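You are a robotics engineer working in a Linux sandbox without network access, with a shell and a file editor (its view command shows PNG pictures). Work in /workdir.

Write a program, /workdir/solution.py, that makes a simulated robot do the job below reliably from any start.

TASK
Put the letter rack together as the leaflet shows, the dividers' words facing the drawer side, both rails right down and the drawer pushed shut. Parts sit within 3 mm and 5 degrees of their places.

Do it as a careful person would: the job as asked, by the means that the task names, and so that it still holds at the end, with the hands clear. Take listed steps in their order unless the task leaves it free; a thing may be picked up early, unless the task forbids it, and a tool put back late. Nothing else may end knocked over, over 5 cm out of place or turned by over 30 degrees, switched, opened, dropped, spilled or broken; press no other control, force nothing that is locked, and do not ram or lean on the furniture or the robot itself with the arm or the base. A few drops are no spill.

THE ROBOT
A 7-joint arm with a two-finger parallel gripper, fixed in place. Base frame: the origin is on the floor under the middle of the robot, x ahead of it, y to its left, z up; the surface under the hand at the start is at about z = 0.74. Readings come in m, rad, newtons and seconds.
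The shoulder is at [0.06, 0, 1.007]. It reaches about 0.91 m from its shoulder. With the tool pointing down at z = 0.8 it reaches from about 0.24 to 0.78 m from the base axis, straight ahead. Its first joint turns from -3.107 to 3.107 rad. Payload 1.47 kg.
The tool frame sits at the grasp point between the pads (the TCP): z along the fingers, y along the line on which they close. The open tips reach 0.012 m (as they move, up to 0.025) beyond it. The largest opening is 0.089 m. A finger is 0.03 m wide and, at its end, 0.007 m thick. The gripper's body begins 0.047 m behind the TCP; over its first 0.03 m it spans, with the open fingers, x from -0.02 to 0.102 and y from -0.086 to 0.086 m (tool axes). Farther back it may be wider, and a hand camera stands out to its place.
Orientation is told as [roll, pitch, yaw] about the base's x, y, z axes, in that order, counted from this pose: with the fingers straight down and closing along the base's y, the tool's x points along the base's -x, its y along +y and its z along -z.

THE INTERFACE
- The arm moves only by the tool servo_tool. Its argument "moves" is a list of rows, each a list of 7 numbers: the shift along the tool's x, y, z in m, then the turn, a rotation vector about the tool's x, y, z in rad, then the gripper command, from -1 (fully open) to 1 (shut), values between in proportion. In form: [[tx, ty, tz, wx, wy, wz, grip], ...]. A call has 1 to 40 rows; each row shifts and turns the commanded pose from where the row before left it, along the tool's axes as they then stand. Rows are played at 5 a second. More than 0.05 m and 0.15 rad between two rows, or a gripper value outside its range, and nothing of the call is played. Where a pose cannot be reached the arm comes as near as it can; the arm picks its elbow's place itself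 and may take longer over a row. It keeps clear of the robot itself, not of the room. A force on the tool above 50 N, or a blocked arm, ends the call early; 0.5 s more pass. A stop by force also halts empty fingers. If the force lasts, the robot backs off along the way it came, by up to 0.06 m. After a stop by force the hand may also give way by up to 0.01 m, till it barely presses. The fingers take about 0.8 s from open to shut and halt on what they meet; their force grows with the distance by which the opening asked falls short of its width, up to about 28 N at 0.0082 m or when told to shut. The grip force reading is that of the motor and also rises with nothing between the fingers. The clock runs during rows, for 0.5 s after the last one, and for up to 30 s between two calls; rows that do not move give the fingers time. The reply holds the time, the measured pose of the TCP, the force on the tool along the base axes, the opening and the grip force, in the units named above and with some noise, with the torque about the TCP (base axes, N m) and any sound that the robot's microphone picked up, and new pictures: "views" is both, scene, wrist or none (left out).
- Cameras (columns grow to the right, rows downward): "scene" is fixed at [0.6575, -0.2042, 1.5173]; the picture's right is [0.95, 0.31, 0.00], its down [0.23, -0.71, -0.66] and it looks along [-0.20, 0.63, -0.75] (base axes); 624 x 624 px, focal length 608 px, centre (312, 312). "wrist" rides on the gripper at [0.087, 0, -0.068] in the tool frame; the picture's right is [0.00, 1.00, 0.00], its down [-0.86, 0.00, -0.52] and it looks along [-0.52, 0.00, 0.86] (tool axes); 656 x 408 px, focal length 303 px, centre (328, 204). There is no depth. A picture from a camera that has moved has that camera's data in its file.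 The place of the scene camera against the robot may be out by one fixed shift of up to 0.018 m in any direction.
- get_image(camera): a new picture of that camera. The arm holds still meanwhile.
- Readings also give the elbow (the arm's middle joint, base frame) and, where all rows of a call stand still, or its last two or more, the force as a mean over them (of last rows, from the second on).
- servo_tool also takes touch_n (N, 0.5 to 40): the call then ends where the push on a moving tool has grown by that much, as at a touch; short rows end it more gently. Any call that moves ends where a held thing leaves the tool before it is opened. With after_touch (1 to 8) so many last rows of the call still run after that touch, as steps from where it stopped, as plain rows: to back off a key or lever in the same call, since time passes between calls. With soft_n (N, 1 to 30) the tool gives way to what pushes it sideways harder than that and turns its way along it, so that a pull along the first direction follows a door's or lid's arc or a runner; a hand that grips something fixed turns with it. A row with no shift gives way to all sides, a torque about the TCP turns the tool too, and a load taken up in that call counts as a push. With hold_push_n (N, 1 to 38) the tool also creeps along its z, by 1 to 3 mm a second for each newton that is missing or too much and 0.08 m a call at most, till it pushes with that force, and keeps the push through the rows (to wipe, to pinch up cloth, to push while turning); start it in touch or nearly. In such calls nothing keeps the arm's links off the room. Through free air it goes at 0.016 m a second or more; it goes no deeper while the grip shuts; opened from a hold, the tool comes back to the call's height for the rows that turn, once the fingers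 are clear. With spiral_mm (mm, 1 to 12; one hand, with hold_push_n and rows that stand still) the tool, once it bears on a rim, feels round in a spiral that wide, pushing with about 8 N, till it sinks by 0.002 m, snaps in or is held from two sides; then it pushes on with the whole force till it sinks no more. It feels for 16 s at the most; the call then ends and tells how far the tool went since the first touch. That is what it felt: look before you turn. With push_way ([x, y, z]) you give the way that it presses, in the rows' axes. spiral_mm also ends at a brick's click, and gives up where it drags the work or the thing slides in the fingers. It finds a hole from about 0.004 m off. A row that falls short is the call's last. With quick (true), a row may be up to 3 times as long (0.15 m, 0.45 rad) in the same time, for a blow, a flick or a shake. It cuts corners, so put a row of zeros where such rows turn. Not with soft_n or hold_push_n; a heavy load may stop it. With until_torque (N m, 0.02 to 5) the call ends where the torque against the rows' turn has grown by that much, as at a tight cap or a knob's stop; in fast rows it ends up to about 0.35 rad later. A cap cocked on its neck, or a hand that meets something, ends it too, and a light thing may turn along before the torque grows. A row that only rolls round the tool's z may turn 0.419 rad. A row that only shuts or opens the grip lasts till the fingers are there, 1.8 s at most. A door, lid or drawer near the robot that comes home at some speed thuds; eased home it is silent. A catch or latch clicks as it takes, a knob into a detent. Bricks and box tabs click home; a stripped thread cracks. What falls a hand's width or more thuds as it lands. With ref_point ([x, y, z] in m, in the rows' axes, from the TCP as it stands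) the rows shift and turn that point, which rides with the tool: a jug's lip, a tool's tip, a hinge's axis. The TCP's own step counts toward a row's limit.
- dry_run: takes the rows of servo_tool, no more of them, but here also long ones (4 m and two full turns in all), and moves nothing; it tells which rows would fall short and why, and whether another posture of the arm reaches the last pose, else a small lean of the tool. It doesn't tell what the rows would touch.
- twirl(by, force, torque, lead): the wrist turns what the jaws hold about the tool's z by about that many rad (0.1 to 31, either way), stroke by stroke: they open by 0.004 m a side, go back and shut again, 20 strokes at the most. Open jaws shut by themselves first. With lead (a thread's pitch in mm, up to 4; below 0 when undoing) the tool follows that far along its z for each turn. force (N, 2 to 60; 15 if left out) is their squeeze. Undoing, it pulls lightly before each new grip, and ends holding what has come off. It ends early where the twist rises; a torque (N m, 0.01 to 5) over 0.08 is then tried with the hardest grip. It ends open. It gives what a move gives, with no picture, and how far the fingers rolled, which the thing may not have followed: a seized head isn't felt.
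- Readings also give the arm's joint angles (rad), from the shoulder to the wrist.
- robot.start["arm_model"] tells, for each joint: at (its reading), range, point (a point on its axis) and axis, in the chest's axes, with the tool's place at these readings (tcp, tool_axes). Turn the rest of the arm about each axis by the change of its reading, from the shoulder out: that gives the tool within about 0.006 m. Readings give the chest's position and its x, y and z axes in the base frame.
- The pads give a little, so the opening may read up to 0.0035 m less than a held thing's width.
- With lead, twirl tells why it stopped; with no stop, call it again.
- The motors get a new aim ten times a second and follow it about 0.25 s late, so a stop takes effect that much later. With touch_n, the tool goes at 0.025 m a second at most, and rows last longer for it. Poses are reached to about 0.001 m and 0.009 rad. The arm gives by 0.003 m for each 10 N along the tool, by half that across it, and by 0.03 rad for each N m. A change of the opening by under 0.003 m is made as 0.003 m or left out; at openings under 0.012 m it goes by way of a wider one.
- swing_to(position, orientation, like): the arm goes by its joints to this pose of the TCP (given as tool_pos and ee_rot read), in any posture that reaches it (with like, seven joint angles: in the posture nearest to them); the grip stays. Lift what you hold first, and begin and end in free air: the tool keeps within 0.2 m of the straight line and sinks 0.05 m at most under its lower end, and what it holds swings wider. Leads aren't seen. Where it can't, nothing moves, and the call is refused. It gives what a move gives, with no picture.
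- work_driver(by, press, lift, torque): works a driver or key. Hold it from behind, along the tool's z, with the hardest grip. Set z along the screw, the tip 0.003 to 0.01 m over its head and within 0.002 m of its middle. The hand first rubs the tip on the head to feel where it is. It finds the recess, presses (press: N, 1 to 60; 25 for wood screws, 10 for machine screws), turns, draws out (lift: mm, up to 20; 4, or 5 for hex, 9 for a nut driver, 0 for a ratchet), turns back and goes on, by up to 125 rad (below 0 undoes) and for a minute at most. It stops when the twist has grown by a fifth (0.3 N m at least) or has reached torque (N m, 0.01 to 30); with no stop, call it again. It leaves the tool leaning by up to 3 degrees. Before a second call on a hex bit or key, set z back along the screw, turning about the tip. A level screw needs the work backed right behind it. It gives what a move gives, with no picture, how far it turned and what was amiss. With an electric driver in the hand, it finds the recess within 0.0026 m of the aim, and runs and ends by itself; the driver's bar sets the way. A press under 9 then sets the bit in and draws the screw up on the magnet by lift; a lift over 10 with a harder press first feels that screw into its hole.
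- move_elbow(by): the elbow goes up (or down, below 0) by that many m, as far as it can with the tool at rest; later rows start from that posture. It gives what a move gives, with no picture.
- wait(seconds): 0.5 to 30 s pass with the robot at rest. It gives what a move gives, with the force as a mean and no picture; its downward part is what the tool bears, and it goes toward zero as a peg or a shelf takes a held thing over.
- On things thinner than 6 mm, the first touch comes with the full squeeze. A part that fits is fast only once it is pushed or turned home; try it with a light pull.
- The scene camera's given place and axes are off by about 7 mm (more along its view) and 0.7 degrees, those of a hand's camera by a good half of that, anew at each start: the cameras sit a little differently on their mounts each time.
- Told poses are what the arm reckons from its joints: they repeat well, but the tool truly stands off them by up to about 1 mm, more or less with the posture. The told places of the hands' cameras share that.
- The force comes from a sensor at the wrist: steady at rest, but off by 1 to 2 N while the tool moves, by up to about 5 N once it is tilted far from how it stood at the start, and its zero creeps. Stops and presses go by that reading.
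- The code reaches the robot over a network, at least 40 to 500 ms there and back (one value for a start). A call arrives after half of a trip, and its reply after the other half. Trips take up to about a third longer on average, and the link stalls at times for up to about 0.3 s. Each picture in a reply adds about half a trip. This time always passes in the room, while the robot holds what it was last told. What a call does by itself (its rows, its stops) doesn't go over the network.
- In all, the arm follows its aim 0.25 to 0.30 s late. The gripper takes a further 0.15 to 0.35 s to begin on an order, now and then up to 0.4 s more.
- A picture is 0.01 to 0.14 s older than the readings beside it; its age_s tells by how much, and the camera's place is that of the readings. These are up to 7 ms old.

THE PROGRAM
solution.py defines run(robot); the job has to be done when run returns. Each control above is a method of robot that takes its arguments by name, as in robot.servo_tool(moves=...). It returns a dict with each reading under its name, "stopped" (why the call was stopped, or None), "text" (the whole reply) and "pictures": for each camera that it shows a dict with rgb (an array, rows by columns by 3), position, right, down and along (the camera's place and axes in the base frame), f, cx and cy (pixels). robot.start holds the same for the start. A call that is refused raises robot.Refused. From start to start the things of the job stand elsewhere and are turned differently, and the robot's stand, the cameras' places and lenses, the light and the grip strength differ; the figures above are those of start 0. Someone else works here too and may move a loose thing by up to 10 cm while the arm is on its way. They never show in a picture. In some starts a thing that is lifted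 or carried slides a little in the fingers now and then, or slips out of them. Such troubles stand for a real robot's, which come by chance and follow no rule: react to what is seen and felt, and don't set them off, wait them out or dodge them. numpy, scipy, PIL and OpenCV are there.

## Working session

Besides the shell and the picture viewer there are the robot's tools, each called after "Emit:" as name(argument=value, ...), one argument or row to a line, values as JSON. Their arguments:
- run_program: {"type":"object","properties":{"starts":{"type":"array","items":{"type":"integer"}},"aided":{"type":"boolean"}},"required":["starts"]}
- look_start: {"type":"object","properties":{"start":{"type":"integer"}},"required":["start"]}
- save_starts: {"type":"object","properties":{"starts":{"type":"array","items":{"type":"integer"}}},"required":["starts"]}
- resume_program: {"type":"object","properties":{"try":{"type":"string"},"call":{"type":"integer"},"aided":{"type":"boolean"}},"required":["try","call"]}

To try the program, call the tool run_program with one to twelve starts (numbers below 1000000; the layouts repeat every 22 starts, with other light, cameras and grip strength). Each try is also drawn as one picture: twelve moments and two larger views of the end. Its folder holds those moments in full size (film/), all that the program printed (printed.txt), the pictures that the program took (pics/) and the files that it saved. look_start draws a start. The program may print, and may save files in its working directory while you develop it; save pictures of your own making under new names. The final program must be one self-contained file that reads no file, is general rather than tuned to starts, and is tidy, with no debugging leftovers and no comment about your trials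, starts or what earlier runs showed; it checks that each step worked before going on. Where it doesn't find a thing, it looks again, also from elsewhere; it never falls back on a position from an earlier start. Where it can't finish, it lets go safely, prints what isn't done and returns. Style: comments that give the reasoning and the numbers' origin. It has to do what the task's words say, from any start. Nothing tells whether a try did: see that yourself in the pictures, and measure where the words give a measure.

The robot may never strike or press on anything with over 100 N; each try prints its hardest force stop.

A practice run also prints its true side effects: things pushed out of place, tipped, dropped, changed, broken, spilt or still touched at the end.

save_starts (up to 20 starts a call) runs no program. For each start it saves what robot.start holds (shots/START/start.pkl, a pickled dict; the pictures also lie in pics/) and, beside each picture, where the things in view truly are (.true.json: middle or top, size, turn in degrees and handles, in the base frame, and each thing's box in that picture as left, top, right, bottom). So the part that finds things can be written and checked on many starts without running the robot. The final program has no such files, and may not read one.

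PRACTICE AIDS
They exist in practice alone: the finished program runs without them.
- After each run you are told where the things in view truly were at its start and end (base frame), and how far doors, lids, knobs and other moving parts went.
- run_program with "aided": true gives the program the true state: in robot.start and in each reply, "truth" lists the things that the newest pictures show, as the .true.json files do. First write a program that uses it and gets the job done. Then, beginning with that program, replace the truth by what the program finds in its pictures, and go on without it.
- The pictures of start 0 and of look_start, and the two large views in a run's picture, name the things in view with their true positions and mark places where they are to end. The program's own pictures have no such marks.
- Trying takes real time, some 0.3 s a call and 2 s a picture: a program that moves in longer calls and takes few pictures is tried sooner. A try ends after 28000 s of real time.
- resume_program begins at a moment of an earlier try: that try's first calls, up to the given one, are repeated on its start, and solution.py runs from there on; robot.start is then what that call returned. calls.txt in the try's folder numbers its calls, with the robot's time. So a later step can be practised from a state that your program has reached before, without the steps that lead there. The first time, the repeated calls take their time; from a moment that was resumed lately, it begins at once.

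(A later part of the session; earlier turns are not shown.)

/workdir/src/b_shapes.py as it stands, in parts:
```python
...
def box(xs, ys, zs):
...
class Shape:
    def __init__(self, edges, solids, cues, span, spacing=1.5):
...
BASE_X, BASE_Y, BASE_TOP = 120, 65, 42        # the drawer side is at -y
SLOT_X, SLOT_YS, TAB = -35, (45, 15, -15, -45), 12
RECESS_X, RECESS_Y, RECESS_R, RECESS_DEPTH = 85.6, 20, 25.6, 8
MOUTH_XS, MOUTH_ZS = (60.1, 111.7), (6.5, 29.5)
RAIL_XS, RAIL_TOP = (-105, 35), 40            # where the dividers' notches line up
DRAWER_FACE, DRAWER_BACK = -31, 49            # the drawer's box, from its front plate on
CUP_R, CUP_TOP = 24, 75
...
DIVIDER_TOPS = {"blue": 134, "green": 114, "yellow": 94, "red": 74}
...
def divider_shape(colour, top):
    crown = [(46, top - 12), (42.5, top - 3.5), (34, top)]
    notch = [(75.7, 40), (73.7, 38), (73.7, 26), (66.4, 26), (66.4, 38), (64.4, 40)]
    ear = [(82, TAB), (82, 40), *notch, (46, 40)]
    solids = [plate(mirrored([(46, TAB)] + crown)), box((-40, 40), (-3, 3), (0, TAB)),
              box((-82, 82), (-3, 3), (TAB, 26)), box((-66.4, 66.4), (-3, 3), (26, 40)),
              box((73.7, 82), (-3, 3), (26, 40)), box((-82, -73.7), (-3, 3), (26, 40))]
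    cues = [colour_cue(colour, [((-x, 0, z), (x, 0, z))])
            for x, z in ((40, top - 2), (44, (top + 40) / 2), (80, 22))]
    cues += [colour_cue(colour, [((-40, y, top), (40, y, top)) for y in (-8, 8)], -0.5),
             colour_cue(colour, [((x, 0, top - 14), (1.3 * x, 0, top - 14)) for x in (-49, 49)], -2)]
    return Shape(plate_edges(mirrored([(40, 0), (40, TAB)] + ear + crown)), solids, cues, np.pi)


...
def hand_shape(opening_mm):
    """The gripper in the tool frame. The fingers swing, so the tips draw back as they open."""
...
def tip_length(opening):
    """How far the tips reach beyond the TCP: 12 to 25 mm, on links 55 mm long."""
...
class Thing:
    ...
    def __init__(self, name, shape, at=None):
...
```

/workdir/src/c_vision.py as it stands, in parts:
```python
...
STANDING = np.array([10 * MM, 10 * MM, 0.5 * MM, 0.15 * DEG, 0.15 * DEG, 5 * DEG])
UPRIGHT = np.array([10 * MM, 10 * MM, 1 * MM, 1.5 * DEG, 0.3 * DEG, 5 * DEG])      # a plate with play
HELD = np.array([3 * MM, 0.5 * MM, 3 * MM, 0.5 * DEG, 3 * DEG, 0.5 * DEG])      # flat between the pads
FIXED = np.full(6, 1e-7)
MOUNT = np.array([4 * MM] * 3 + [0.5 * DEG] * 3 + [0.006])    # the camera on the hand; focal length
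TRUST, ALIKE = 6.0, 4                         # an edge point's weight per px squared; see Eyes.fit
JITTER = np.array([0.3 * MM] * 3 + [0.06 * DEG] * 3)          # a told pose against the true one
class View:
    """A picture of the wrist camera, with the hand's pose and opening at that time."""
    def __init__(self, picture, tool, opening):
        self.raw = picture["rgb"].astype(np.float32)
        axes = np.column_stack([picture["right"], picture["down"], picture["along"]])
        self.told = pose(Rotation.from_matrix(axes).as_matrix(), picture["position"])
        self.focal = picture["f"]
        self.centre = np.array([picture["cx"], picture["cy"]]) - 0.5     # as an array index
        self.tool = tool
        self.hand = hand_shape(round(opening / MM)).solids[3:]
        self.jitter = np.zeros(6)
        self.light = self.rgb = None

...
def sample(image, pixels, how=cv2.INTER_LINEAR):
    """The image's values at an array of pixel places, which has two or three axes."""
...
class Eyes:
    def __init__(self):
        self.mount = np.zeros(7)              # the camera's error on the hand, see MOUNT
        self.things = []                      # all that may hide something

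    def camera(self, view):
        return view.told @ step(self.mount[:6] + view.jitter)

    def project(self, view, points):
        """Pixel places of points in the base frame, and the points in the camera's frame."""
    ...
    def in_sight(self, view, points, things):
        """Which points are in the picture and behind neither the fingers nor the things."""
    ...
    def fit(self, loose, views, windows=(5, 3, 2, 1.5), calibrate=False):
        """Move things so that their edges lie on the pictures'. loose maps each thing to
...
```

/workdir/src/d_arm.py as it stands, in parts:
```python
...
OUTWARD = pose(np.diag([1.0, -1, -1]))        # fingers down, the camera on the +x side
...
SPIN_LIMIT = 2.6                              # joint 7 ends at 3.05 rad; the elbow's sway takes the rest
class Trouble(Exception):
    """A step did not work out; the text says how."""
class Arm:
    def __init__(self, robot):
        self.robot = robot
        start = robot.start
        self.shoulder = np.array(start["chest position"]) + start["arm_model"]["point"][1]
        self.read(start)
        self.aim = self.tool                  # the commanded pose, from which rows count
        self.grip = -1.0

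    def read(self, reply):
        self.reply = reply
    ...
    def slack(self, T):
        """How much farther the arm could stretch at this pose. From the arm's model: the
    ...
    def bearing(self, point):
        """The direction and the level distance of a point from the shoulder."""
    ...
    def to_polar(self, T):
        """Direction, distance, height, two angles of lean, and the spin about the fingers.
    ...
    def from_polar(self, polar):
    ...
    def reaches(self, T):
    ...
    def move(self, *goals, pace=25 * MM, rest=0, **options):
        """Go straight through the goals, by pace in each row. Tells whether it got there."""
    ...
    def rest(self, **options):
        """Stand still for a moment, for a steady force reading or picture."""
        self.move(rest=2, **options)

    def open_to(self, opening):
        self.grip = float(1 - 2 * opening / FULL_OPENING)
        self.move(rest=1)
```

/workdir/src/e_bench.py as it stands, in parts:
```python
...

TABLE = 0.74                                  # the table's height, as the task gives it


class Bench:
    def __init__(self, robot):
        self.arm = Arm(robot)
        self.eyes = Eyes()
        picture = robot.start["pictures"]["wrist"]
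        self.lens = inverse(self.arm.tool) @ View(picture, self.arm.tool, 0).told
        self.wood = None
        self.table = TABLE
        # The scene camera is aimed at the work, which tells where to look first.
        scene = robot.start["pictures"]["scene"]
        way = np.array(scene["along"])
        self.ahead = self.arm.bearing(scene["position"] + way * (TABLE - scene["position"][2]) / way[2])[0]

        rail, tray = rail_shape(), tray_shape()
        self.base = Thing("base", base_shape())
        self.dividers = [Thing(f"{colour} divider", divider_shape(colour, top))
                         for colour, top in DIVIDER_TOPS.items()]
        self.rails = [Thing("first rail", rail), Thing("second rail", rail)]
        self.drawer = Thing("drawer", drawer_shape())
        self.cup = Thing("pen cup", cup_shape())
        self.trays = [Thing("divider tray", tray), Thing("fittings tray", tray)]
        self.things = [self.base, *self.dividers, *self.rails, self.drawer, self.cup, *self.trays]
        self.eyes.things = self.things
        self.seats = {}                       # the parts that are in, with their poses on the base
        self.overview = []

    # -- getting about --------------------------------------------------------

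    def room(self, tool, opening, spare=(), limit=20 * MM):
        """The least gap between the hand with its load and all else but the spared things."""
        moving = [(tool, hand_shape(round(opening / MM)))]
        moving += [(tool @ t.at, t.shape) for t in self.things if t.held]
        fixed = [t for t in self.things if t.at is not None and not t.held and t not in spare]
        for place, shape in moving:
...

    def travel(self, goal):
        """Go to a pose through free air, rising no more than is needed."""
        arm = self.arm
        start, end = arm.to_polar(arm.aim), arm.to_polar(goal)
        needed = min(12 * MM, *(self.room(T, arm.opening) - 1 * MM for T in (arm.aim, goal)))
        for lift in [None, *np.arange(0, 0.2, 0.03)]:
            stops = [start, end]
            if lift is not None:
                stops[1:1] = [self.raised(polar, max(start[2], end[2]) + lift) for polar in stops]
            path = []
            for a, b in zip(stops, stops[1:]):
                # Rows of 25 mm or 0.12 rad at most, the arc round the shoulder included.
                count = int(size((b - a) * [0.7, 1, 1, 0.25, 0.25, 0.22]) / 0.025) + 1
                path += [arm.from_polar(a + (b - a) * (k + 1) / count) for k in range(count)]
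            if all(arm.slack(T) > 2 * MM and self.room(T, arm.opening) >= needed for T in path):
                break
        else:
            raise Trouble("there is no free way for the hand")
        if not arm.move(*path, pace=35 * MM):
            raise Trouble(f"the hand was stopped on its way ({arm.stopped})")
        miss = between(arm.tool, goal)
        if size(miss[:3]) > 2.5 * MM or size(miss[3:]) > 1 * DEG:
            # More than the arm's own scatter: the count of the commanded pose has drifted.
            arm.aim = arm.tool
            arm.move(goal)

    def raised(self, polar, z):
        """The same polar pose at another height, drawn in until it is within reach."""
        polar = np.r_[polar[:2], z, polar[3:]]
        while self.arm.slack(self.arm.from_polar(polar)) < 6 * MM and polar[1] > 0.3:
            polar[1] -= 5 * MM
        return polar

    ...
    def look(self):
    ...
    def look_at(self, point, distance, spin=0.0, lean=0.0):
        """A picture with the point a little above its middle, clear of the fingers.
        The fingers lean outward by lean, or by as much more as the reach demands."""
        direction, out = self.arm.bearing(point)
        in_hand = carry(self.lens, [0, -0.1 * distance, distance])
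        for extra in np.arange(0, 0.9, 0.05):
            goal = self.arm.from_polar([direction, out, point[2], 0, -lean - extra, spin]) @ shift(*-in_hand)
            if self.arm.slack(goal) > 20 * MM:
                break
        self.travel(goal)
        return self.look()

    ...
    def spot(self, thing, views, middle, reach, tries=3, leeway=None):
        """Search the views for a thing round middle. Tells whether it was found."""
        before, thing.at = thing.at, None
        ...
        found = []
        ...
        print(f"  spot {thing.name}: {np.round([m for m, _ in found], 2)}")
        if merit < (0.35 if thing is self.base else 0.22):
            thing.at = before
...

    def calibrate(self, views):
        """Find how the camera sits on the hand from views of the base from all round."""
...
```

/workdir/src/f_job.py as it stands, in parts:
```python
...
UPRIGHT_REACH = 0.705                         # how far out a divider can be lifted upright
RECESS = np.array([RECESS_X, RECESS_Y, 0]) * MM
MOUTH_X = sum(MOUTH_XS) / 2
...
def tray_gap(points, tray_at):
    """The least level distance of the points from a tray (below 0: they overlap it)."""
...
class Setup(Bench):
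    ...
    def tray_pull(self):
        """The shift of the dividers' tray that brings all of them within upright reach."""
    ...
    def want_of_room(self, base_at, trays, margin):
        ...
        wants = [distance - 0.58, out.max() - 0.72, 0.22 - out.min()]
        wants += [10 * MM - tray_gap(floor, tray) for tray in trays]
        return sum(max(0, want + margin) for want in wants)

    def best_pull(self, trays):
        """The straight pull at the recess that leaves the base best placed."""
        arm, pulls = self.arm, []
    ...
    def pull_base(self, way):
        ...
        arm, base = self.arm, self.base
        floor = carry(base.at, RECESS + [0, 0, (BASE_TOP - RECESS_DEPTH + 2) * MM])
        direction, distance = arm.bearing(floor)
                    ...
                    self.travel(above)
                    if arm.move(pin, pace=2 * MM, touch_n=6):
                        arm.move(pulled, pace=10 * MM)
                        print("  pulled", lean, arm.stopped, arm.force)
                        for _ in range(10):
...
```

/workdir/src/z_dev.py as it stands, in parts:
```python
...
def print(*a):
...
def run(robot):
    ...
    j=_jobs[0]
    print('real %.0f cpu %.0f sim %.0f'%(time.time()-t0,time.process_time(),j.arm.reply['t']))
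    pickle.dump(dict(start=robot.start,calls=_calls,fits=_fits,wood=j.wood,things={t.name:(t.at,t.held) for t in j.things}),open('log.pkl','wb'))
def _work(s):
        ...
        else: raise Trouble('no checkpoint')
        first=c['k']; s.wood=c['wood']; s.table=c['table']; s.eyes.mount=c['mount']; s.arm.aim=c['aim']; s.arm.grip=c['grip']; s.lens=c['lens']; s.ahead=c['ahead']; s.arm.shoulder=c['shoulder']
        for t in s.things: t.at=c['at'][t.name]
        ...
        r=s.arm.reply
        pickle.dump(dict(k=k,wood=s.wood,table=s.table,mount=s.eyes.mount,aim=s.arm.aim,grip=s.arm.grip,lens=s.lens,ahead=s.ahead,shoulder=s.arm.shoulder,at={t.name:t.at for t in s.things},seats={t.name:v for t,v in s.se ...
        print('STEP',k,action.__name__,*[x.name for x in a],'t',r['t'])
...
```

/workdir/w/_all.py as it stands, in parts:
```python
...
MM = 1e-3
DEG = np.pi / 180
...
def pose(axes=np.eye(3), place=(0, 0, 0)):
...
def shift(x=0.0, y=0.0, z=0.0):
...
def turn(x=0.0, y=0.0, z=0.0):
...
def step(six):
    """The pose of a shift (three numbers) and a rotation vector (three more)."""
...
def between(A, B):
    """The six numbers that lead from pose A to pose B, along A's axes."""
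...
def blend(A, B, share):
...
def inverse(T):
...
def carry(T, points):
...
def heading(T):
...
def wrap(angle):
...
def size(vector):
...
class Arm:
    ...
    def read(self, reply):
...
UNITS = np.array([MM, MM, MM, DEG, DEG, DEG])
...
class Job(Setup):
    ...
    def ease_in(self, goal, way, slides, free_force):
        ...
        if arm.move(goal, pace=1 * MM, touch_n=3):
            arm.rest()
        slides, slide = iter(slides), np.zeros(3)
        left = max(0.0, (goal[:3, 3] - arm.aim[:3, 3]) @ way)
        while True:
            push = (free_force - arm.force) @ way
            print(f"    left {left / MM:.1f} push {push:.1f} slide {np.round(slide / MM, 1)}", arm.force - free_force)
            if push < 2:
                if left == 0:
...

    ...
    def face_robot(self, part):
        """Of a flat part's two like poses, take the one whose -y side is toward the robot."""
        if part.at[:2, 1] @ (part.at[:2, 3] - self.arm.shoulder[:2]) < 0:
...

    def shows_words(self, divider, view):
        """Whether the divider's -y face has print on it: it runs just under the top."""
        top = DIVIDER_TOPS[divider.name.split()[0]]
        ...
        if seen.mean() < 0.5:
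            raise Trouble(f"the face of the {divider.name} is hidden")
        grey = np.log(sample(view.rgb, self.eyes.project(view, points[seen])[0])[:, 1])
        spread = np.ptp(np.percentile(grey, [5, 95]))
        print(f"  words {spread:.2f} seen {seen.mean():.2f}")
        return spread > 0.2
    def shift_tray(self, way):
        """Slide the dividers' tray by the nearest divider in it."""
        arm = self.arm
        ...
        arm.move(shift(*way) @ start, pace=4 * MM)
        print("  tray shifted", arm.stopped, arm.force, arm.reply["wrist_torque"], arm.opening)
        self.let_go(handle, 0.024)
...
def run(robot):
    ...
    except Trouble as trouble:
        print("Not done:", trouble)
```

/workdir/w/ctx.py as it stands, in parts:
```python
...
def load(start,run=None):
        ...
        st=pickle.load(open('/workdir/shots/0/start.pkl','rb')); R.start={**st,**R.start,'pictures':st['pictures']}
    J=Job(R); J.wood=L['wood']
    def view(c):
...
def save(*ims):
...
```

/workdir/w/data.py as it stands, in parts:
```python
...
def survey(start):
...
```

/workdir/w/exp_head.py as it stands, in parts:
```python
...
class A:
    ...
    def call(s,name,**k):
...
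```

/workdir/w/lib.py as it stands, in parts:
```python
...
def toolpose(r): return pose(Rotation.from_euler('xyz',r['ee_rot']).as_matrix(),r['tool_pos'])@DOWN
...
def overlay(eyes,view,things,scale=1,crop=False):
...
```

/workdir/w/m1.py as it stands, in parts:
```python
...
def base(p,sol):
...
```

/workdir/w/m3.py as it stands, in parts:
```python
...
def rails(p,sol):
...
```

```bash
cd /workdir && python - <<'EOF'
p='src/b_shapes.py'; s=open(p).read()
s=s.replace("notch = [(75.7, 40), (73.7, 38), (73.7, 26), (66.4, 26), (66.4, 38), (64.4, 40)]","notch = [(74.8, 40), (73.6, 38), (73.6, 26), (66.4, 26), (66.4, 38), (65.2, 40)]")
s=s.replace("box((73.7, 82), (-3, 3), (26, 40)), box((-82, -73.7), (-3, 3), (26, 40))","box((73.6, 82), (-3, 3), (26, 40)), box((-82, -73.6), (-3, 3), (26, 40))")
open(p,'w').write(s)
p='src/c_vision.py'; s=open(p).read()
s=s.replace("""        axes = np.column_stack([picture["right"], picture["down"], picture["along"]])
        self.told = pose(Rotation.from_matrix(axes).as_matrix(), picture["position"])
""","")
s=s.replace("""    def __init__(self):
        self.mount = np.zeros(7)              # the camera's error on the hand, see MOUNT
        self.things = []                      # all that may hide something

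    def camera(self, view):
        return view.told @ step(self.mount[:6] + view.jitter)
""","""    def __init__(self, picture, tool):
        # The camera's place is always reckoned from the tool's: its own told place wanders
        # against that by a millimetre or two, which would move what the hand holds.
        axes = np.column_stack([picture["right"], picture["down"], picture["along"]])
        self.lens = inverse(tool) @ pose(Rotation.from_matrix(axes).as_matrix(), picture["position"])
        self.mount = np.zeros(7)              # the error of that, see MOUNT
        self.things = []                      # all that may hide something

    def camera(self, view):
        return view.tool @ self.lens @ step(self.mount[:6] + view.jitter)
""")
open(p,'w').write(s)
p='src/e_bench.py'; s=open(p).read()
s=s.replace("""        self.eyes = Eyes()
        picture = robot.start["pictures"]["wrist"]
        self.lens = inverse(self.arm.tool) @ View(picture, self.arm.tool, 0).told
""","""        self.eyes = Eyes(robot.start["pictures"]["wrist"], self.arm.tool)
""").replace("carry(self.lens,","carry(self.eyes.lens,")
open(p,'w').write(s)
p='src/z_dev.py'; s=open(p).read()
s=s.replace("s.lens=c['lens']","s.eyes.lens=c['lens']").replace("lens=s.lens","lens=s.eyes.lens").replace("wood=j.wood,things","wood=j.wood,lens=j.eyes.lens,things")
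open(p,'w').write(s)
p='w/ctx.py'; s=open(p).read()
s=s.replace("J.wood=L['wood']","J.wood=L['wood']; J.eyes.lens=L.get('lens',J.eyes.lens)")
open(p,'w').write(s)
EOF
cd w && cat > showfit.py <<'EOF'
# python showfit.py START call[:k],call.. [scale] [crop]  -> overlay of the (k-th/last) fit made at that call
from ctx import *
L,J,view,state=load(*sys.argv[1].split('@')); ims=[]
for c in sys.argv[2].split(','):
    c,_,w=c.partition(':')
    f=state(int(c),int(w or -1),'after')
    for v in f['views']: ims.append(overlay(J.eyes,view(v),[t for t in J.things if t.name in f['loose']],int(sys.argv[3]) if len(sys.argv)>3 else 1,len(sys.argv)>4))
save(*ims)
EOF
cat > t8.py <<'EOF'
from ctx import *
import lib
for s in (26,34):
    L,J,view,state=load(s,'010')
    for TR,AL in ((1,1e9),(6,4),(10,2)):
        lib.TRUST,lib.ALIKE=TR,AL
        c={26:12,34:13}[s]; f=state(c); vs=[view(k) for k in f['views']]; J.calibrate(vs); m=J.eyes.mount.copy()
        c0={26:23,34:49}[s]; c={26:17,34:43}[s]; f=state(c); J.eyes.mount=m; g=J.dividers[0]
        q=J.eyes.fit({g:UPRIGHT},[view(k) for k in f['views']]); ref=inverse(toolpose(L['calls'][c+2][2]))@g.at
        for c in (c0,c0+2):
            state(c); J.eyes.mount=m; g.at=ref; b=J.base.at
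            q=J.eyes.fit({g:HELD,J.base:STANDING},[view(c)]); print(s,TR,c,np.round(q,2),between(ref,g.at)/UNITS,between(b,J.base.at)/UNITS)
        c={26:32,34:66}[s]; state(c); J.eyes.mount=m
        q=J.eyes.fit({g:UPRIGHT+[0,0,2*MM,0,DEG,0],J.base:STANDING},[view(c)]); print('   check',np.round(q,2),between(J.base.at@shift(-.035,.045,.03),g.at)/UNITS)
EOF
python t8.py
```

```text
  calibrate 0.96 [-1.3  2.1  0.8 -0.  -7.5  0.8  1.8] table 0.7391
26 1 23 [0.82 0.96] [-0.524 -0.284 -2.705  0.009  0.83  -0.003] [ 0.739 -0.041  0.24   0.042 -0.004  0.059]
26 1 25 [0.74 0.89] [-0.464 -0.117 -2.53   0.058  0.763  0.08 ] [ 1.367  0.198  0.359  0.037 -0.001  0.003]
   check [0.78 0.98] [ 0.636 -0.043 -1.826 -0.195  0.578 -0.128]
  calibrate 0.96 [-1.4  1.8  0.7 -0.8 -7.4  0.9  2.1] table 0.7392
26 6 23 [0.72 0.98] [ 0.22  -0.38   1.463  0.048 -0.304 -0.097] [ 0.771 -0.207  0.522 -0.002  0.057  0.058]
26 6 25 [0.69 0.96] [ 0.102 -0.33   0.618 -0.074 -0.073  0.009] [ 1.293  0.004  0.754 -0.031  0.018 -0.036]
   check [0.71 0.97] [ 0.675 -0.41  -0.877 -0.282 -0.315 -0.288]
  calibrate 0.96 [-1.4  1.7  0.9 -1.  -7.3  1.   1.8] table 0.7392
26 10 23 [0.71 0.97] [ 0.09  -0.366  0.559  0.034 -0.066 -0.076] [ 0.795 -0.222  0.511 -0.001  0.059  0.041]
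26 10 25 [0.74 0.95] [ 0.084 -0.316  0.561 -0.038 -0.064  0.006] [ 1.277  0.005  0.696 -0.027  0.021 -0.022]
   check [0.69 0.98] [ 0.244 -0.397 -0.698 -0.266 -0.193 -0.302]
  calibrate 0.95 [-3.5 -1.6 -4.1 -2.2 -1.8 -1.9 -1.1] table 0.7394
34 1 49 [0.9  0.98] [-0.127  1.558 -1.758 -0.197  0.531 -0.179] [ 0.635  0.784  0.064 -0.004 -0.037  0.047]
34 1 51 [0.81 0.97] [-0.161  1.005 -1.67  -0.2    0.53  -0.483] [ 0.414  1.026  0.004  0.018  0.03  -0.022]
   check [0.82 0.93] [ 0.501 -0.051  0.805 -0.158 -0.285  0.232]
  calibrate 0.95 [-3.2 -2.6 -4.3 -4.6 -2.5 -2.2 -0.7] table 0.7395
34 6 49 [0.87 0.98] [-0.267  1.506 -1.298 -0.237  0.392 -0.452] [ 0.356  0.979  0.381 -0.016  0.004  0.053]
34 6 51 [0.79 0.96] [-0.392  1.194 -1.692 -0.192  0.537 -0.662] [-0.072  1.184  0.25  -0.022  0.104  0.012]
   check [0.88 0.93] [-0.932  0.092  1.353 -0.073  0.058  0.141]
  calibrate 0.95 [-3.2 -2.8 -4.2 -4.9 -2.4 -2.  -0.9] table 0.7394
34 10 49 [0.67 0.98] [-0.28   1.491 -0.619 -0.088  0.216 -0.533] [ 0.327  0.979  0.333 -0.013  0.013  0.051]
34 10 51 [0.81 0.96] [-0.394  1.45  -1.602 -0.151  0.499 -0.487] [-0.09   1.165  0.154 -0.019  0.098  0.011]
   check [0.89 0.94] [-0.832  0.183  1.258 -0.016  0.024  0.102]
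```

```bash
cd /workdir && ls -l --time-style=full-iso runs/010_start*/{solution.py,log.pkl,film.png} | awk '{print $7,$9}'; cd w; python - <<'EOF'
from data import *
import collections
R=collections.defaultdict(list)
for s in range(22,44):
    st,_,T=survey(s); sh=np.array(st['chest position'])+st['arm_model']['point'][1]
    for t in T:
        d=np.array(t['centre'][:2])-sh[:2]; R[t['name']].append((np.hypot(*d),(t['yaw']-np.degrees(np.arctan2(d[1],d[0]))+180)%360-180))
for n,v in R.items(): v=np.array(v); print(n,len(v),v.min(0).round(3),v.max(0).round(3))
EOF
```

```text
00:00:00.000000000 runs/010_start26/film.png
20:21:33.364618302 runs/010_start26/log.pkl
20:19:33.082856967 runs/010_start26/solution.py
00:00:00.000000000 runs/010_start34/film.png
20:22:57.176621837 runs/010_start34/log.pkl
20:19:32.509225196 runs/010_start34/solution.py
letter rack base 22 [   0.556 -177.881] [  0.698 176.983]
red divider 22 [   0.601 -134.411] [  0.664 -85.648]
yellow divider 22 [   0.55  -138.104] [  0.617 -85.279]
green divider 22 [   0.707 -128.265] [  0.765 -86.358]
blue divider 22 [   0.654 -131.149] [  0.713 -86.07 ]
notched rail 44 [0.629 2.36 ] [ 0.71  39.818]
pen cup 22 [  0.756 -78.744] [  0.822 -50.   ]
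stamp drawer 22 [  0.642 -76.616] [  0.721 -43.558]
divider tray 22 [   0.64  -132.013] [  0.7   -85.975]
fittings tray 22 [  0.671 -82.001] [  0.734 -49.748]
```

```bash
cd /workdir && python - <<'EOF'
p='src/c_vision.py'; s=open(p).read()
s=s.replace("TRUST, ALIKE = 6.0, 4   ","TRUST, ALIKE = 10.0, 2  ")
s=s.replace("HELD = np.array([3 * MM, 0.5 * MM, 3 * MM, 0.5 * DEG, 3 * DEG, 0.5 * DEG])      # flat between the pads\n",
"SEATED = np.array([3 * MM, 3 * MM, 3 * MM, 2 * DEG, 2 * DEG, 2 * DEG])\nHELD = np.array([3 * MM, 0.5 * MM, 3 * MM, 0.5 * DEG, 3 * DEG, 0.5 * DEG])      # the pads close along y\n")
open(p,'w').write(s)

p='src/d_arm.py'; s=open(p).read()
s=s.replace('''        """Stand still for a moment, for a steady force reading or picture."""
        self.move(rest=2, **options)
''','''        """Stand still in free air, for a steady force reading or a picture. The count of
        the commanded pose drifts by a millimetre or two, so it is drawn to the measured one."""
        self.move(rest=2, **options)
        self.aim = blend(self.aim, self.tool, 0.5)
        self.free_force = self.force

    def push(self, way):
        """The force (N) with which the tool bears along a direction."""
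        return (self.free_force - self.force) @ way

    def nudge(self, way, **options):
        return self.move(shift(*way) @ self.aim, **options)

    def feel(self, *goals, force=6.0, pace=5 * MM):
        """Go through the goals, but stop at a touch. Tells whether the way was free."""
        return self.move(*goals, pace=pace, touch_n=force)

    def trim(self, goal, point, ways):
        """Go to a pose so that a point of the load is true along the given ways. The motors'
        aims come in steps of 1 mm and half a degree, so it may take a few small tries."""
        in_hand = carry(inverse(goal), point)
        if not self.feel(goal):
            return False
        for _ in range(4):
            miss = (point - carry(self.tool, in_hand)) @ ways.T
            print("    trim", miss / MM)
            if np.abs(miss).max() < 0.3 * MM:
                break
            self.nudge(0.8 * miss @ ways)
        return True
''')
s=s.replace("        self.grip = -1.0\n","        self.grip = -1.0\n        self.free_force = self.force\n")
s=s.replace('''        self.move(rest=1)''','''        self.move(rest=1)''')
open(p,'w').write(s)

p='src/e_bench.py'; s=open(p).read()
a=s.index("    def travel(self, goal):"); b=s.index("    def raised(self")
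s=s[:a]+'''    def headroom(self, tool):
        """How far the hand and its load are above the top of the finished rack."""
        shapes = [(tool, hand_shape(0))] + [(tool @ t.at, t.shape) for t in self.things if t.held]
        return min(carry(place, shape.skin)[:, 2].min() for place, shape in shapes) - self.table - RACK_TOP

    def travel(self, goal):
        """Go to a pose through free air. Long ways lead above everything, since things
        may have been moved unseen."""
        arm = self.arm
        start, end = arm.to_polar(arm.aim), arm.to_polar(goal)
        needed = min(12 * MM, *(self.room(T, arm.opening) - 1 * MM for T in (arm.aim, goal)))
        change = between(arm.aim, goal)
        near = size(change[:3]) < 0.13 and size(change[3:]) < 0.5
        high = max(T[2, 3] + max(0, -self.headroom(T)) for T in (arm.aim, goal))
        for level in [None] * int(near) + [high, high + 0.04, high + 0.08]:
            stops = [start, end]
            if level is not None:
                stops[1:1] = [self.raised(polar, level) for polar in stops]
            path = []
            for a, b in zip(stops, stops[1:]):
                # Rows of 25 mm or 0.12 rad at most, the arc round the shoulder included.
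                count = int(np.ceil(size((b - a) * [0.7, 1, 1, 0.25, 0.25, 0.22]) / 0.025))
                path += [arm.from_polar(a + (b - a) * (k + 1) / count) for k in range(count)]
            if all(arm.slack(T) > 2 * MM and self.room(T, arm.opening) >= needed for T in path):
                break
        else:
            raise Trouble("there is no free way for the hand")
        if not arm.move(*path, pace=35 * MM):
            raise Trouble(f"the hand was stopped on its way ({arm.stopped})")

    def within_reach(self, T):
        polar = self.arm.to_polar(T)
        return self.arm.from_polar(self.raised(polar, polar[2]))

'''+s[b:]
s=s.replace("TABLE = 0.74                                  # the table's height, as the task gives it\n",
"TABLE = 0.74                                  # the table's height, as the task gives it\nRACK_TOP = 0.175                              # the tallest divider ends 164 mm above it\n")
s=s.replace("""        if merit < (0.35 if thing is self.base else 0.22):""","""        if merit < (0.35 if thing is self.base else 0.22):""")
open(p,'w').write(s)
EOF
cat > src/g_parts.py <<'EOF'


# ----------------------------------------------------------------------------
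# What all parts have in common: taking one, lining it up, and easing it in.
# ----------------------------------------------------------------------------

UNITS = np.array([MM, MM, MM, DEG, DEG, DEG])
UP = np.array([0, 0, 1.0])


def grasp(x, y, tips, width, spin, lean=0.0):
    """The tool's pose in a part's frame, with the fingertips round (x, y, tips), all in mm.
    spin turns the camera from +x; lean tilts the wrist away from the camera's side."""
    return (shift(x * MM, y * MM, tips * MM) @ turn(z=spin) @ turn(y=-lean) @ OUTWARD
            @ shift(z=-tip_length(width * MM)))


class Handling(Setup):
    def roomiest(self, options, poses, spare, enough=5 * MM):
        """The first option that leaves the hand enough room, else the one with the most.
        poses gives, for an option, the tool's poses with their openings."""
        best, most = None, -1 * MM
        for option in options:
            if all(self.arm.reaches(T) for T, _ in poses(option)):
                room = min(self.room(T, opening, spare, enough) for T, opening in poses(option))
                if room > most:
                    best, most = option, room
                if room == enough:
                    break
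        print(f"  room {most / MM:.1f}", *([] if best is None else [self.arm.to_polar(T)[3:] for T, _ in poses(best)]))
        if best is None:
            raise Trouble("the hand has no room")
        return best

    def choose(self, part, grasps, places, opening, release):
        """A grasp that suits both where the part is and one of its places on the base."""
        def poses(option):
            hold, place = option
            pick = part.at @ hold
            return (pick, opening), (shift(z=20 * MM) @ pick, opening), (self.base.at @ place @ hold, release)
        return self.roomiest([(hold, place) for hold in grasps for place in places], poses, [part])[0]

    def inspect(self, part, hold, aside):
        """Measure a part from two sides just before it is taken. Gives the first view."""
        before = part.at
        views = []
        for offset, back in ((shift(*aside), 0.11), (shift(), 0.07)):
            self.travel(self.within_reach(part.at @ offset @ hold @ shift(z=-back)))
            views.append(self.look())
            share = self.eyes.fit({part: self.leeway(part)}, views)[0]
            if share < 0.6:
                facing = part.at
                if not self.spot(part, views, part.at[:3, 3], 30 * MM, 2):
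                    raise Trouble(f"the {part.name} is not where it was")
                part.at = part.like(facing)
        print(f"  inspect {part.name} {share:.2f}", between(before, part.at) / UNITS)
        return views[0]

    def take(self, part, hold, width):
        """Close the fingers on a part that is width (mm) across."""
        arm = self.arm
        goal = part.at @ hold
        if not arm.feel(goal @ shift(z=-35 * MM), goal):
            raise Trouble(f"the fingers met something over the {part.name}")
        arm.open_to(0)
        print(f"  took {part.name}: opening {arm.opening / MM:.1f}", arm.force)
        if not -4 < arm.opening / MM - width < 2:
            raise Trouble(f"the fingers missed the {part.name}")
        # The pads centre and square the part; the other ways it stays as it stood.
        astray = between(goal, arm.tool) * [1, 0, 1, 0, 1, 0]
        part.at, part.held = inverse(hold @ step(astray)), True

    def lift(self, part, height):
        if not self.arm.nudge(height * UP, pace=4 * MM):
            raise Trouble(f"the {part.name} did not come up ({self.arm.stopped})")

    def let_go(self, part, opening):
        self.arm.open_to(opening)
        part.at, part.held = part.place(self.arm.tool), False

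    def hand_for(self, part, place):
        """The tool's pose that puts the held part at a pose in the base's frame."""
        return self.base.at @ place @ inverse(part.at)

    def off(self, part, place):
        """How far (mm, degrees) a part is from a pose in the base's frame."""
        return between(self.base.at @ place, part.place(self.arm.tool)) / UNITS

    def sight(self, part):
        """Measure the held part and the base in one picture, so that the errors of the
        camera and of the arm cancel between them."""
        view = self.look()
        before = part.at, self.base.at
        leeway = HELD[[1, 0, 2, 4, 3, 5]] if part is self.drawer else HELD
        shares = self.eyes.fit({part: leeway, self.base: STANDING}, [view])
        self.move_base(self.base.at)
        print("  sight", np.round(shares, 2), "part", between(before[0], part.at) / UNITS,
              "base", between(before[1], self.base.at) / UNITS)
        if min(shares) < 0.45:
            raise Trouble(f"the {part.name} and the base are not as expected")

    def line_up(self, part, place, point, axes):
        """Bring the held part to a pose on the base, with a point of it (mm) exactly
        right along the base's axes that are named."""
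        arm = self.arm
        goal = self.hand_for(part, place)
        self.travel(self.within_reach(shift(z=-self.headroom(goal)) @ goal))
        self.sight(part)
        if not arm.feel(shift(z=50 * MM) @ self.hand_for(part, place),
                        shift(z=4 * MM) @ self.hand_for(part, place)):
            raise Trouble(f"the {part.name} met something on its way down")
        self.sight(part)
        if not arm.trim(self.hand_for(part, place), carry(self.base.at @ place, np.array(point) * MM),
                        self.base.at[:3, axes].T):
            raise Trouble(f"the {part.name} met something near its place")

    def ease_in(self, part, way, distance, slides):
        """Advance the held part along way. Where it bears on a rim, keep a light push
        and slide it aside (mm, in the base's axes) until the push goes."""
        arm = self.arm
        goal = shift(*distance * way) @ arm.aim
        if arm.feel(goal, force=3, pace=1 * MM) and arm.push(way) < 1.5:
            return
        left = max(0.0, (goal[:3, 3] - arm.aim[:3, 3]) @ way)
        slides, slide, push = iter(slides), np.zeros(3), 0
        while True:
            if push < 2:
                left = max(0.0, left - 1 * MM)
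            else:
                slide = next(slides, None)
                if slide is None:
                    raise Trouble(f"the {part.name} does not find its way in")
            aside = self.base.at[:3, :3] @ slide * MM
            if not arm.move(shift(*aside - left * way) @ goal, pace=0.5 * MM, rest=2):
                raise Trouble(f"the {part.name} is stuck ({arm.stopped})")
            push = arm.push(way)
            print(f"    left {left / MM:.1f} push {push:.1f} slide {slide}", arm.force - arm.free_force)
            if left == 0 and push < 1.5:
                return

    def check(self, part, seat):
        """Look whether a part that was let go stands in its place."""
        view = self.look()
        part.at = self.base.at @ seat
        shares = self.eyes.fit({part: SEATED, self.base: STANDING}, [view])
        miss = self.off(part, seat)
        print(f"  CHECK {part.name}", np.round(shares, 2), miss)
        self.seats[part] = seat
        self.move_base(self.base.at)
EOF
cat > src/h_steps.py <<'EOF'


# ----------------------------------------------------------------------------
# The leaflet's steps 2 to 8.
# ----------------------------------------------------------------------------

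class Job(Handling):
    # -- dividers -------------------------------------------------------------

    def divider_grasps(self, divider, overlap=24):
        top = DIVIDER_TOPS[divider.name.split()[0]]
        return [grasp(0, 0, top - overlap, 6, spin) for spin in (np.pi, 0)]

    def face_robot(self, part):
        """Of a flat part's two like poses, take the one whose -y side is toward the robot."""
        if part.at[:2, 1] @ (part.at[:2, 3] - self.arm.shoulder[:2]) < 0:
            part.at = part.at @ turn(z=np.pi)

    def shows_words(self, divider, view):
        """Whether the divider's -y face has print on it: it runs just under the top."""
        top = DIVIDER_TOPS[divider.name.split()[0]]
        band = np.stack(np.meshgrid(np.arange(-28, 29), -3, np.arange(top - 22, top - 8)), -1).reshape(-1, 3)
        points = carry(divider.at, band * MM)
        seen = self.eyes.in_sight(view, points, self.things)
        if seen.mean() < 0.5:
            raise Trouble(f"the face of the {divider.name} is hidden")
        grey = np.log(sample(view.rgb, self.eyes.project(view, points[seen])[0])[:, 1])
        spread = np.ptp(np.percentile(grey, [5, 95]))
        print(f"  words {spread:.2f} seen {seen.mean():.2f}")
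        return spread > 0.2

    def shift_tray(self, way):
        """Slide the dividers' tray by the nearest divider in it."""
        arm = self.arm
        waiting = [d for d in self.dividers if d not in self.seats]
        handle = min(waiting, key=lambda d: arm.bearing(d.at[:3, 3])[1])
        self.face_robot(handle)
        hold = self.roomiest(self.divider_grasps(handle, 30), lambda g: [(handle.at @ g, 0.024)], [handle])
        arm.open_to(0.024)
        self.inspect(handle, hold, (0, -0.09, 0))
        self.take(handle, hold, 6)
        start = arm.aim
        arm.nudge(way, pace=4 * MM)
        print("  tray shifted", way / MM, arm.stopped, arm.force, arm.reply["wrist_torque"], arm.opening)
        self.let_go(handle, 0.024)
        self.tray_shift += arm.aim[:3, 3] - start[:3, 3]
        for thing in [self.trays[0]] + [d for d in waiting if d is not handle]:
            thing.at = arm.aim @ inverse(start) @ thing.at
        arm.nudge(60 * MM * UP, pace=12 * MM)
        view = self.look_at(carry(self.trays[0].at, [0, 0, 0.05]), 0.32, arm.to_polar(arm.aim)[5] / 2, 0.3)
        for thing in [self.trays[0], *waiting]:
            before = thing.at
            self.spot(thing, [view], thing.at[:3, 3], 0.025, 1)
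            print("   ", thing.name, (thing.at[:3, 3] - before[:3, 3]) / MM)

    def fetch_divider(self, divider, slot):
        if self.arm.bearing(divider.at[:3, 3])[1] > UPRIGHT_REACH + 2 * MM:
            way = self.tray_pull()
            self.shift_tray(way * (1 + 6 * MM / size(way)))
        elif size(self.tray_shift) > 35 * MM and not self.tray_pull().any() and self.dividers[1] in self.seats:
            self.shift_tray(-self.tray_shift)
        self.face_robot(divider)
        self.arm.open_to(0.024)
        hold = self.choose(divider, self.divider_grasps(divider), [slot], 0.024, 0.014)
        if not self.shows_words(divider, self.inspect(divider, hold, (0, -0.09, 0))):
            divider.at = divider.at @ turn(z=np.pi)
            hold = self.choose(divider, self.divider_grasps(divider), [slot], 0.024, 0.014)
        self.take(divider, hold, 6)
        self.lift(divider, 18 * MM)

    def put_divider(self, divider):
        arm = self.arm
        slot = shift(SLOT_X * MM, SLOT_YS[self.dividers.index(divider)] * MM, (BASE_TOP - TAB) * MM)
        if not divider.held:
            self.fetch_divider(divider, slot)

        def corner_at(depth, short, tilt=5 * DEG):
            """One corner of the tab goes in first, short of the slot's end."""
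            return slot @ shift((40 - short) * MM, 0, (TAB - depth) * MM) @ turn(y=tilt) @ shift(-40 * MM)

        self.line_up(divider, corner_at(-3, 3), (40, 0, 0), [1])
        lined = arm.aim @ inverse(self.hand_for(divider, corner_at(-3, 3)))
        self.ease_in(divider, -UP, 7.5 * MM, [(0, y, 0) for y in (2, -2, 3.5, -3.5, 5, -5)])
        # With that corner against the slot's end, the other one is sure to clear its own.
        path = [corner_at(4.5, 3), corner_at(4.5, -1.5), corner_at(5, -1.5, 0), slot @ shift(z=-3 * MM)]
        arm.feel(*[lined @ self.hand_for(divider, place) for place in path], force=8, pace=1.5 * MM)
        print("  in", self.off(divider, slot), arm.stopped, arm.force - arm.free_force)
        if self.off(divider, slot)[2] > 4:
            raise Trouble(f"the {divider.name} does not go down")
        self.let_go(divider, 0.014)
        arm.nudge(60 * MM * UP, pace=12 * MM)
        self.check(divider, slot)

    # -- rails ----------------------------------------------------------------

    def put_rail(self, rail):
        arm = self.arm
        x = RAIL_XS[self.rails.index(rail)]
        seats = [shift(x * MM, 0, BASE_TOP * MM) @ turn(z=yaw) for yaw in (np.pi / 2, -np.pi / 2)]
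        # The fingers would meet the dividers' ears, so the rail is let go a little high.
        high = shift(z=9 * MM)
        if not rail.held:
            grasps = [grasp(along, 0, RAIL_TOP - 15, 6, spin, lean * DEG)
                      for lean in (0, 10, 20, 30) for along in (0, -12, 12, -24, 24, -36, 36) for spin in (0, np.pi)]
            hold = self.choose(rail, grasps, [high @ seat for seat in seats], 0.024, 0.014)
            arm.open_to(0.024)
            self.inspect(rail, hold, (0, -0.07, 0))
            self.take(rail, hold, 6)
            self.lift(rail, 18 * MM)
        seat = self.roomiest(seats, lambda seat: [(self.hand_for(rail, high @ seat), 0.014)], self.dividers * 0) \
            if False else max(seats, key=lambda seat: self.clearance(rail, high @ seat, 0.014))
        self.line_up(rail, shift(z=33 * MM) @ seat, (0, 0, 0), [0, 1])
        self.ease_in(rail, -UP, 24 * MM, [(2, 0, 0), (-2, 0, 0), (0, 2, 0), (0, -2, 0), (4, 0, 0), (-4, 0, 0)])
        print("  in", self.off(rail, high @ seat), arm.stopped, arm.force - arm.free_force)
        self.let_go(rail, 0.014)
        arm.nudge(25 * MM * UP, pace=8 * MM)
        arm.open_to(0)
        above = arm.aim
        arm.feel(shift(z=-24 * MM) @ above, force=12, pace=1.5 * MM)
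        tips = carry(inverse(self.base.at) @ arm.tool, hand_shape(0).skin)[:, 2].min() / MM
        print("  pressed", tips - BASE_TOP - RAIL_TOP, arm.stopped, arm.force - arm.free_force)
        arm.move(above, shift(z=50 * MM) @ above, pace=12 * MM)
        self.check(rail, seat)

    def clearance(self, part, place, opening):
        """The bare hand's room with the held part at a pose on the base."""
        tool = self.hand_for(part, place)
        if not self.arm.reaches(tool):
            return -1.0
        part.held, at, part.at = False, part.at, None
        room = self.room(tool, opening)
        part.held, part.at = True, at
        return room

    # -- drawer ---------------------------------------------------------------

    def put_drawer(self, drawer):
        arm = self.arm
        seat = shift(MOUTH_X * MM, (-BASE_Y - DRAWER_FACE) * MM, MOUTH_ZS[0] * MM)

        def out_by(mm, rise=0.5):
            return seat @ shift(0, -mm * MM, rise * MM)

        if not drawer.held:
            grasps = [grasp(0, -13 + 0.4 * lean, 9 + 0.26 * lean, 50, spin, lean * DEG)
                      for lean in (0, 10, 20) for spin in (np.pi / 2, -np.pi / 2)]
            hold = self.choose(drawer, grasps, [out_by(44)], 0.064, 0.058)
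            arm.open_to(0.064)
            self.inspect(drawer, hold, (0.06, 0, 0))
            self.take(drawer, hold, 50)
            self.lift(drawer, 18 * MM)
        self.line_up(drawer, out_by(86, 4), (0, DRAWER_BACK, 0), [0])
        # A touch on the table gives the height of the drawer's bottom better than pictures do.
        arm.feel(shift(z=-15 * MM) @ arm.aim, force=4, pace=1 * MM)
        low = self.off(drawer, out_by(86, -MOUTH_ZS[0]))
        print("  table touch", low, arm.stopped, arm.force - arm.free_force)
        start = out_by(83, 0.5 + low[2])
        arm.trim(self.hand_for(drawer, start), carry(self.base.at @ start, [0, DRAWER_BACK * MM, 0]),
                 self.base.at[:3, [0, 2]].T) or arm.trim(self.hand_for(drawer, start), carry(self.base.at @ start, [0, DRAWER_BACK * MM, 0]),
                 self.base.at[:3, [0, 2]].T)
        inward = self.base.at[:3, 1]
        self.ease_in(drawer, inward, 9 * MM, [(0, 0, 1.5), (0, 0, -1.5), (2, 0, -1.5), (2, 0, 1.5), (-2, 0, 1.5), (-2, 0, -1.5)])
        print("  entered", self.off(drawer, out_by(74)), arm.force - arm.free_force)
        arm.feel(shift(*30 * MM * inward) @ arm.aim, force=4, pace=2 * MM)
        print("  in", self.off(drawer, out_by(44)), arm.stopped, arm.force - arm.free_force)
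        self.let_go(drawer, 0.058)
        arm.nudge(45 * MM * UP, pace=10 * MM)
        self.shut_drawer(seat)

    def shut_drawer(self, seat):
        """Push on the front plate with a fingertip on each side of the knob."""
        arm, drawer = self.arm, self.drawer
        inward = self.base.at[:3, 1]
        pushes = [grasp(0, DRAWER_FACE - 5 - 15, 13, 28, spin) for spin in (np.pi / 2, -np.pi / 2)]
        push = self.roomiest(pushes, lambda g: [(self.base.at @ seat @ g, 0.028)], [drawer, self.base])
        arm.open_to(0.028)
        behind = shift(*-8 * MM * inward) @ drawer.at @ push
        if not arm.feel(shift(z=35 * MM) @ behind, behind):
            raise Trouble("the fingers met something in front of the drawer")
        arm.feel(shift(*4 * MM * inward) @ self.base.at @ seat @ push, force=4, pace=2 * MM)
        print("  shut", between(self.base.at @ seat, arm.tool @ inverse(push)) / UNITS, arm.stopped, arm.force - arm.free_force)
        back = shift(*-8 * MM * inward) @ arm.aim
        arm.move(back, shift(z=70 * MM) @ back, pace=10 * MM)
        self.check(drawer, seat)

    # -- pen cup --------------------------------------------------------------

    def put_cup(self, cup):
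        arm = self.arm
        floor = shift(*RECESS + (BASE_TOP - RECESS_DEPTH) * MM * UP)
        outward = arm.bearing(self.base.at[:3, 3])[0] - heading(self.base.at)
        seats = [floor @ turn(z=outward + yaw * DEG) for yaw in sorted(range(-140, 141, 20), key=abs)]
        if not cup.held:
            cup.at = shift(*cup.at[:3, 3]) @ turn(z=arm.bearing(cup.at[:3, 3])[0])
            grasps = [grasp(0, 0, CUP_TOP - 20, 48, 0, lean * DEG) @ shift(z=10 * MM) for lean in range(0, 51, 5)]
            grasps = [g for g in grasps if arm.slack(shift(z=20 * MM) @ cup.at @ g) > 15 * MM]
            hold = self.choose(cup, grasps, seats, 0.07, 0.06)
            arm.open_to(0.07)
            self.inspect(cup, hold, (0, 0.07, 0))
            self.take(cup, hold, 48)
            self.lift(cup, 18 * MM)
        seat = max(seats, key=lambda seat: self.clearance(cup, seat, 0.06))
        self.line_up(cup, shift(z=(RECESS_DEPTH + 4) * MM) @ seat, (0, 0, 0), [0, 1])
        self.ease_in(cup, -UP, 8 * MM, [(3, 0, 0), (0, 3, 0), (-3, 0, 0), (0, -3, 0)])
        arm.feel(shift(z=-8 * MM) @ arm.aim, force=4, pace=1 * MM)
        print("  in", self.off(cup, seat), arm.stopped, arm.force - arm.free_force)
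        self.let_go(cup, 0.062)
        arm.move(arm.aim @ shift(z=-70 * MM), pace=10 * MM)
        self.check(cup, seat)

    # -- the whole job --------------------------------------------------------

    def steps(self):
        return ([(self.find_all,), (self.bring_base,)] + [(self.put_divider, d) for d in self.dividers]
                + [(self.put_rail, r) for r in self.rails] + [(self.put_drawer, self.drawer), (self.put_cup, self.cup)])

    def work(self):
        for action, *arguments in self.steps():
            action(*arguments)


def run(robot):
    try:
        Job(robot).work()
    except Trouble as trouble:
        print("Not done:", trouble)
EOF
python - <<'EOF'
p='/workdir/src/h_steps.py'; s=open(p).read()
s=s.replace('''self.roomiest(seats, lambda seat: [(self.hand_for(rail, high @ seat), 0.014)], self.dividers * 0) \\
            if False else max(''','max(')
open(p,'w').write(s)
p='/workdir/src/b_shapes.py'; s=open(p).read()
s+='''
    def like(self, other):
        """Of the poses in which it looks the same, the one turned most like other."""
        span = self.shape.span or 1e-6
        return self.at @ turn(z=span * round(wrap(heading(other) - heading(self.at)) / span))
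'''
s=s.replace("25.6, 8\n","25.6, 7\n")
open(p,'w').write(s)
p='/workdir/src/e_bench.py'; s=open(p).read()
s=s.replace("        self.overview = []\n",'''        self.overview = []
        self.tray_shift = np.zeros(3)         # how far the hand has slid the dividers' tray

    def move_base(self, at):
        """Note a new pose of the base, and take along what is on it."""
        self.base.at = at
        for part, seat in self.seats.items():
            part.at = at @ seat
''')
open(p,'w').write(s)
p='/workdir/src/z_dev.py'; s=open(p).read()
s=s.replace("s.ahead=c['ahead'];","s.ahead=c['ahead']; s.tray_shift=c['ts']; s.arm.free_force=c['ff'];").replace("ahead=s.ahead,","ahead=s.ahead,ts=s.tray_shift,ff=s.arm.free_force,")
open(p,'w').write(s)
p='/workdir/src/f_job.py'; s=open(p).read()
s=s.replace('''        wants += [10 * MM - tray_gap(floor, tray) for tray in trays]
''','''        wants += [10 * MM - tray_gap(floor, tray) for tray in trays]
        # The wrist cannot turn far enough to put the drawer in from the far side.
        away = wrap(heading(base_at) + np.pi / 2 - self.arm.bearing(way.mean(0))[0])
        wants.append(0.1 * (abs(away) - SPIN_LIMIT + 0.2))
''')
s=s.replace('''(BASE_TOP - RECESS_DEPTH + 2) * MM''','''(BASE_TOP - RECESS_DEPTH + 0.5) * MM''')
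s=s.replace('''                    if arm.move(pin, pace=2 * MM, touch_n=6):
                        arm.move(pulled, pace=10 * MM)
''','''                    arm.rest()
                    arm.feel(pin, force=4, pace=2 * MM)
                    if arm.tool[2, 3] < pin[2, 3] + 3 * MM:
                        arm.move(blend(pin, pulled, min(1, 25 * MM / size(way + play))), pace=2 * MM)
                        print("  engaged", arm.force)
                        arm.move(pulled, pace=6 * MM)
''')
open(p,'w').write(s)
EOF
python build.py
```

```text
(no output)
```

Emit:
run_program(
  starts=[34,26],
)

```text
start 34: the program ran to its end; ended at 97 s after 22 calls; force stops 0; side effects: none; picture: runs/011_start34/film.png
truly, at the start (base frame, m): letter rack base middle [0.537, 0.468, 0.761], turned 99.0 degrees; red divider middle [0.255, 0.621, 0.784], turned -52.0 degrees; yellow divider middle [0.211, 0.587, 0.794], turned -52.0 degrees; green divider middle [0.341, 0.689, 0.804], turned -52.0 degrees; blue divider middle [0.298, 0.655, 0.814], turned -52.0 degrees; notched rail middle [0.654, 0.294, 0.766], turned 31.0 degrees; notched rail middle [0.68, 0.252, 0.766], turned 31.0 degrees; pen cup middle [0.791, 0.232, 0.783], turned -59.0 degrees; stamp drawer middle [0.685, 0.167, 0.759], turned -59.0 degrees; fittings tray middle [0.703, 0.242, 0.749], turned -59.0 degrees
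truly, at the end (base frame, m): letter rack base middle [0.526, 0.453, 0.761], turned 106.0 degrees; red divider middle [0.255, 0.621, 0.784], turned -52.0 degrees; yellow divider middle [0.211, 0.587, 0.794], turned -52.0 degrees; green divider middle [0.341, 0.689, 0.804], turned -52.0 degrees; blue divider middle [0.298, 0.655, 0.814], turned -52.0 degrees; notched rail middle [0.654, 0.294, 0.766], turned 31.0 degrees; notched rail middle [0.68, 0.252, 0.766], turned 31.0 degrees; pen cup middle [0.791, 0.232, 0.783], turned -59.0 degrees; stamp drawer middle [0.685, 0.167, 0.759], turned -59.0 degrees; divider tray middle [0.286, 0.646, 0.749], turned -52.0 degrees; fittings tray middle [0.703, 0.242, 0.749], turned -59.0 degrees; leaflet middle [0.713, 0.645, 0.873], turned -42.0 degrees

start 26: the program ran to its end; ended at 151 s after 54 calls; force stops 0; side effects: none; picture: runs/011_start26/film.png
truly, at the start (base frame, m): letter rack base middle [0.486, 0.375, 0.761], turned -48.0 degrees; red divider middle [0.31, 0.559, 0.784], turned -46.0 degrees; yellow divider middle [0.27, 0.522, 0.794], turned -46.0 degrees; green divider middle [0.39, 0.635, 0.804], turned -46.0 degrees; blue divider middle [0.35, 0.597, 0.814], turned -46.0 degrees; notched rail middle [0.673, 0.254, 0.766], turned 37.0 degrees; notched rail middle [0.702, 0.214, 0.766], turned 37.0 degrees; pen cup middle [0.815, 0.204, 0.783], turned -53.0 degrees; stamp drawer middle [0.716, 0.13, 0.759], turned -53.0 degrees; divider tray middle [0.339, 0.587, 0.749], turned -46.0 degrees
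truly, at the end (base frame, m): letter rack base middle [0.486, 0.375, 0.761], turned -48.0 degrees; red divider middle [0.303, 0.547, 0.784], turned -46.0 degrees; yellow divider middle [0.263, 0.507, 0.794], turned -46.0 degrees; green divider middle [0.355, 0.58, 0.815], turned -46.0 degrees; blue divider middle [0.496, 0.431, 0.837], turned -48.0 degrees; notched rail middle [0.673, 0.254, 0.766], turned 37.0 degrees; notched rail middle [0.702, 0.214, 0.766], turned 37.0 degrees; pen cup middle [0.815, 0.204, 0.783], turned -53.0 degrees; stamp drawer middle [0.716, 0.13, 0.759], turned -53.0 degrees; divider tray middle [0.332, 0.574, 0.749], turned -46.0 degrees; leaflet middle [0.735, 0.594, 0.873], turned -39.0 degrees
```

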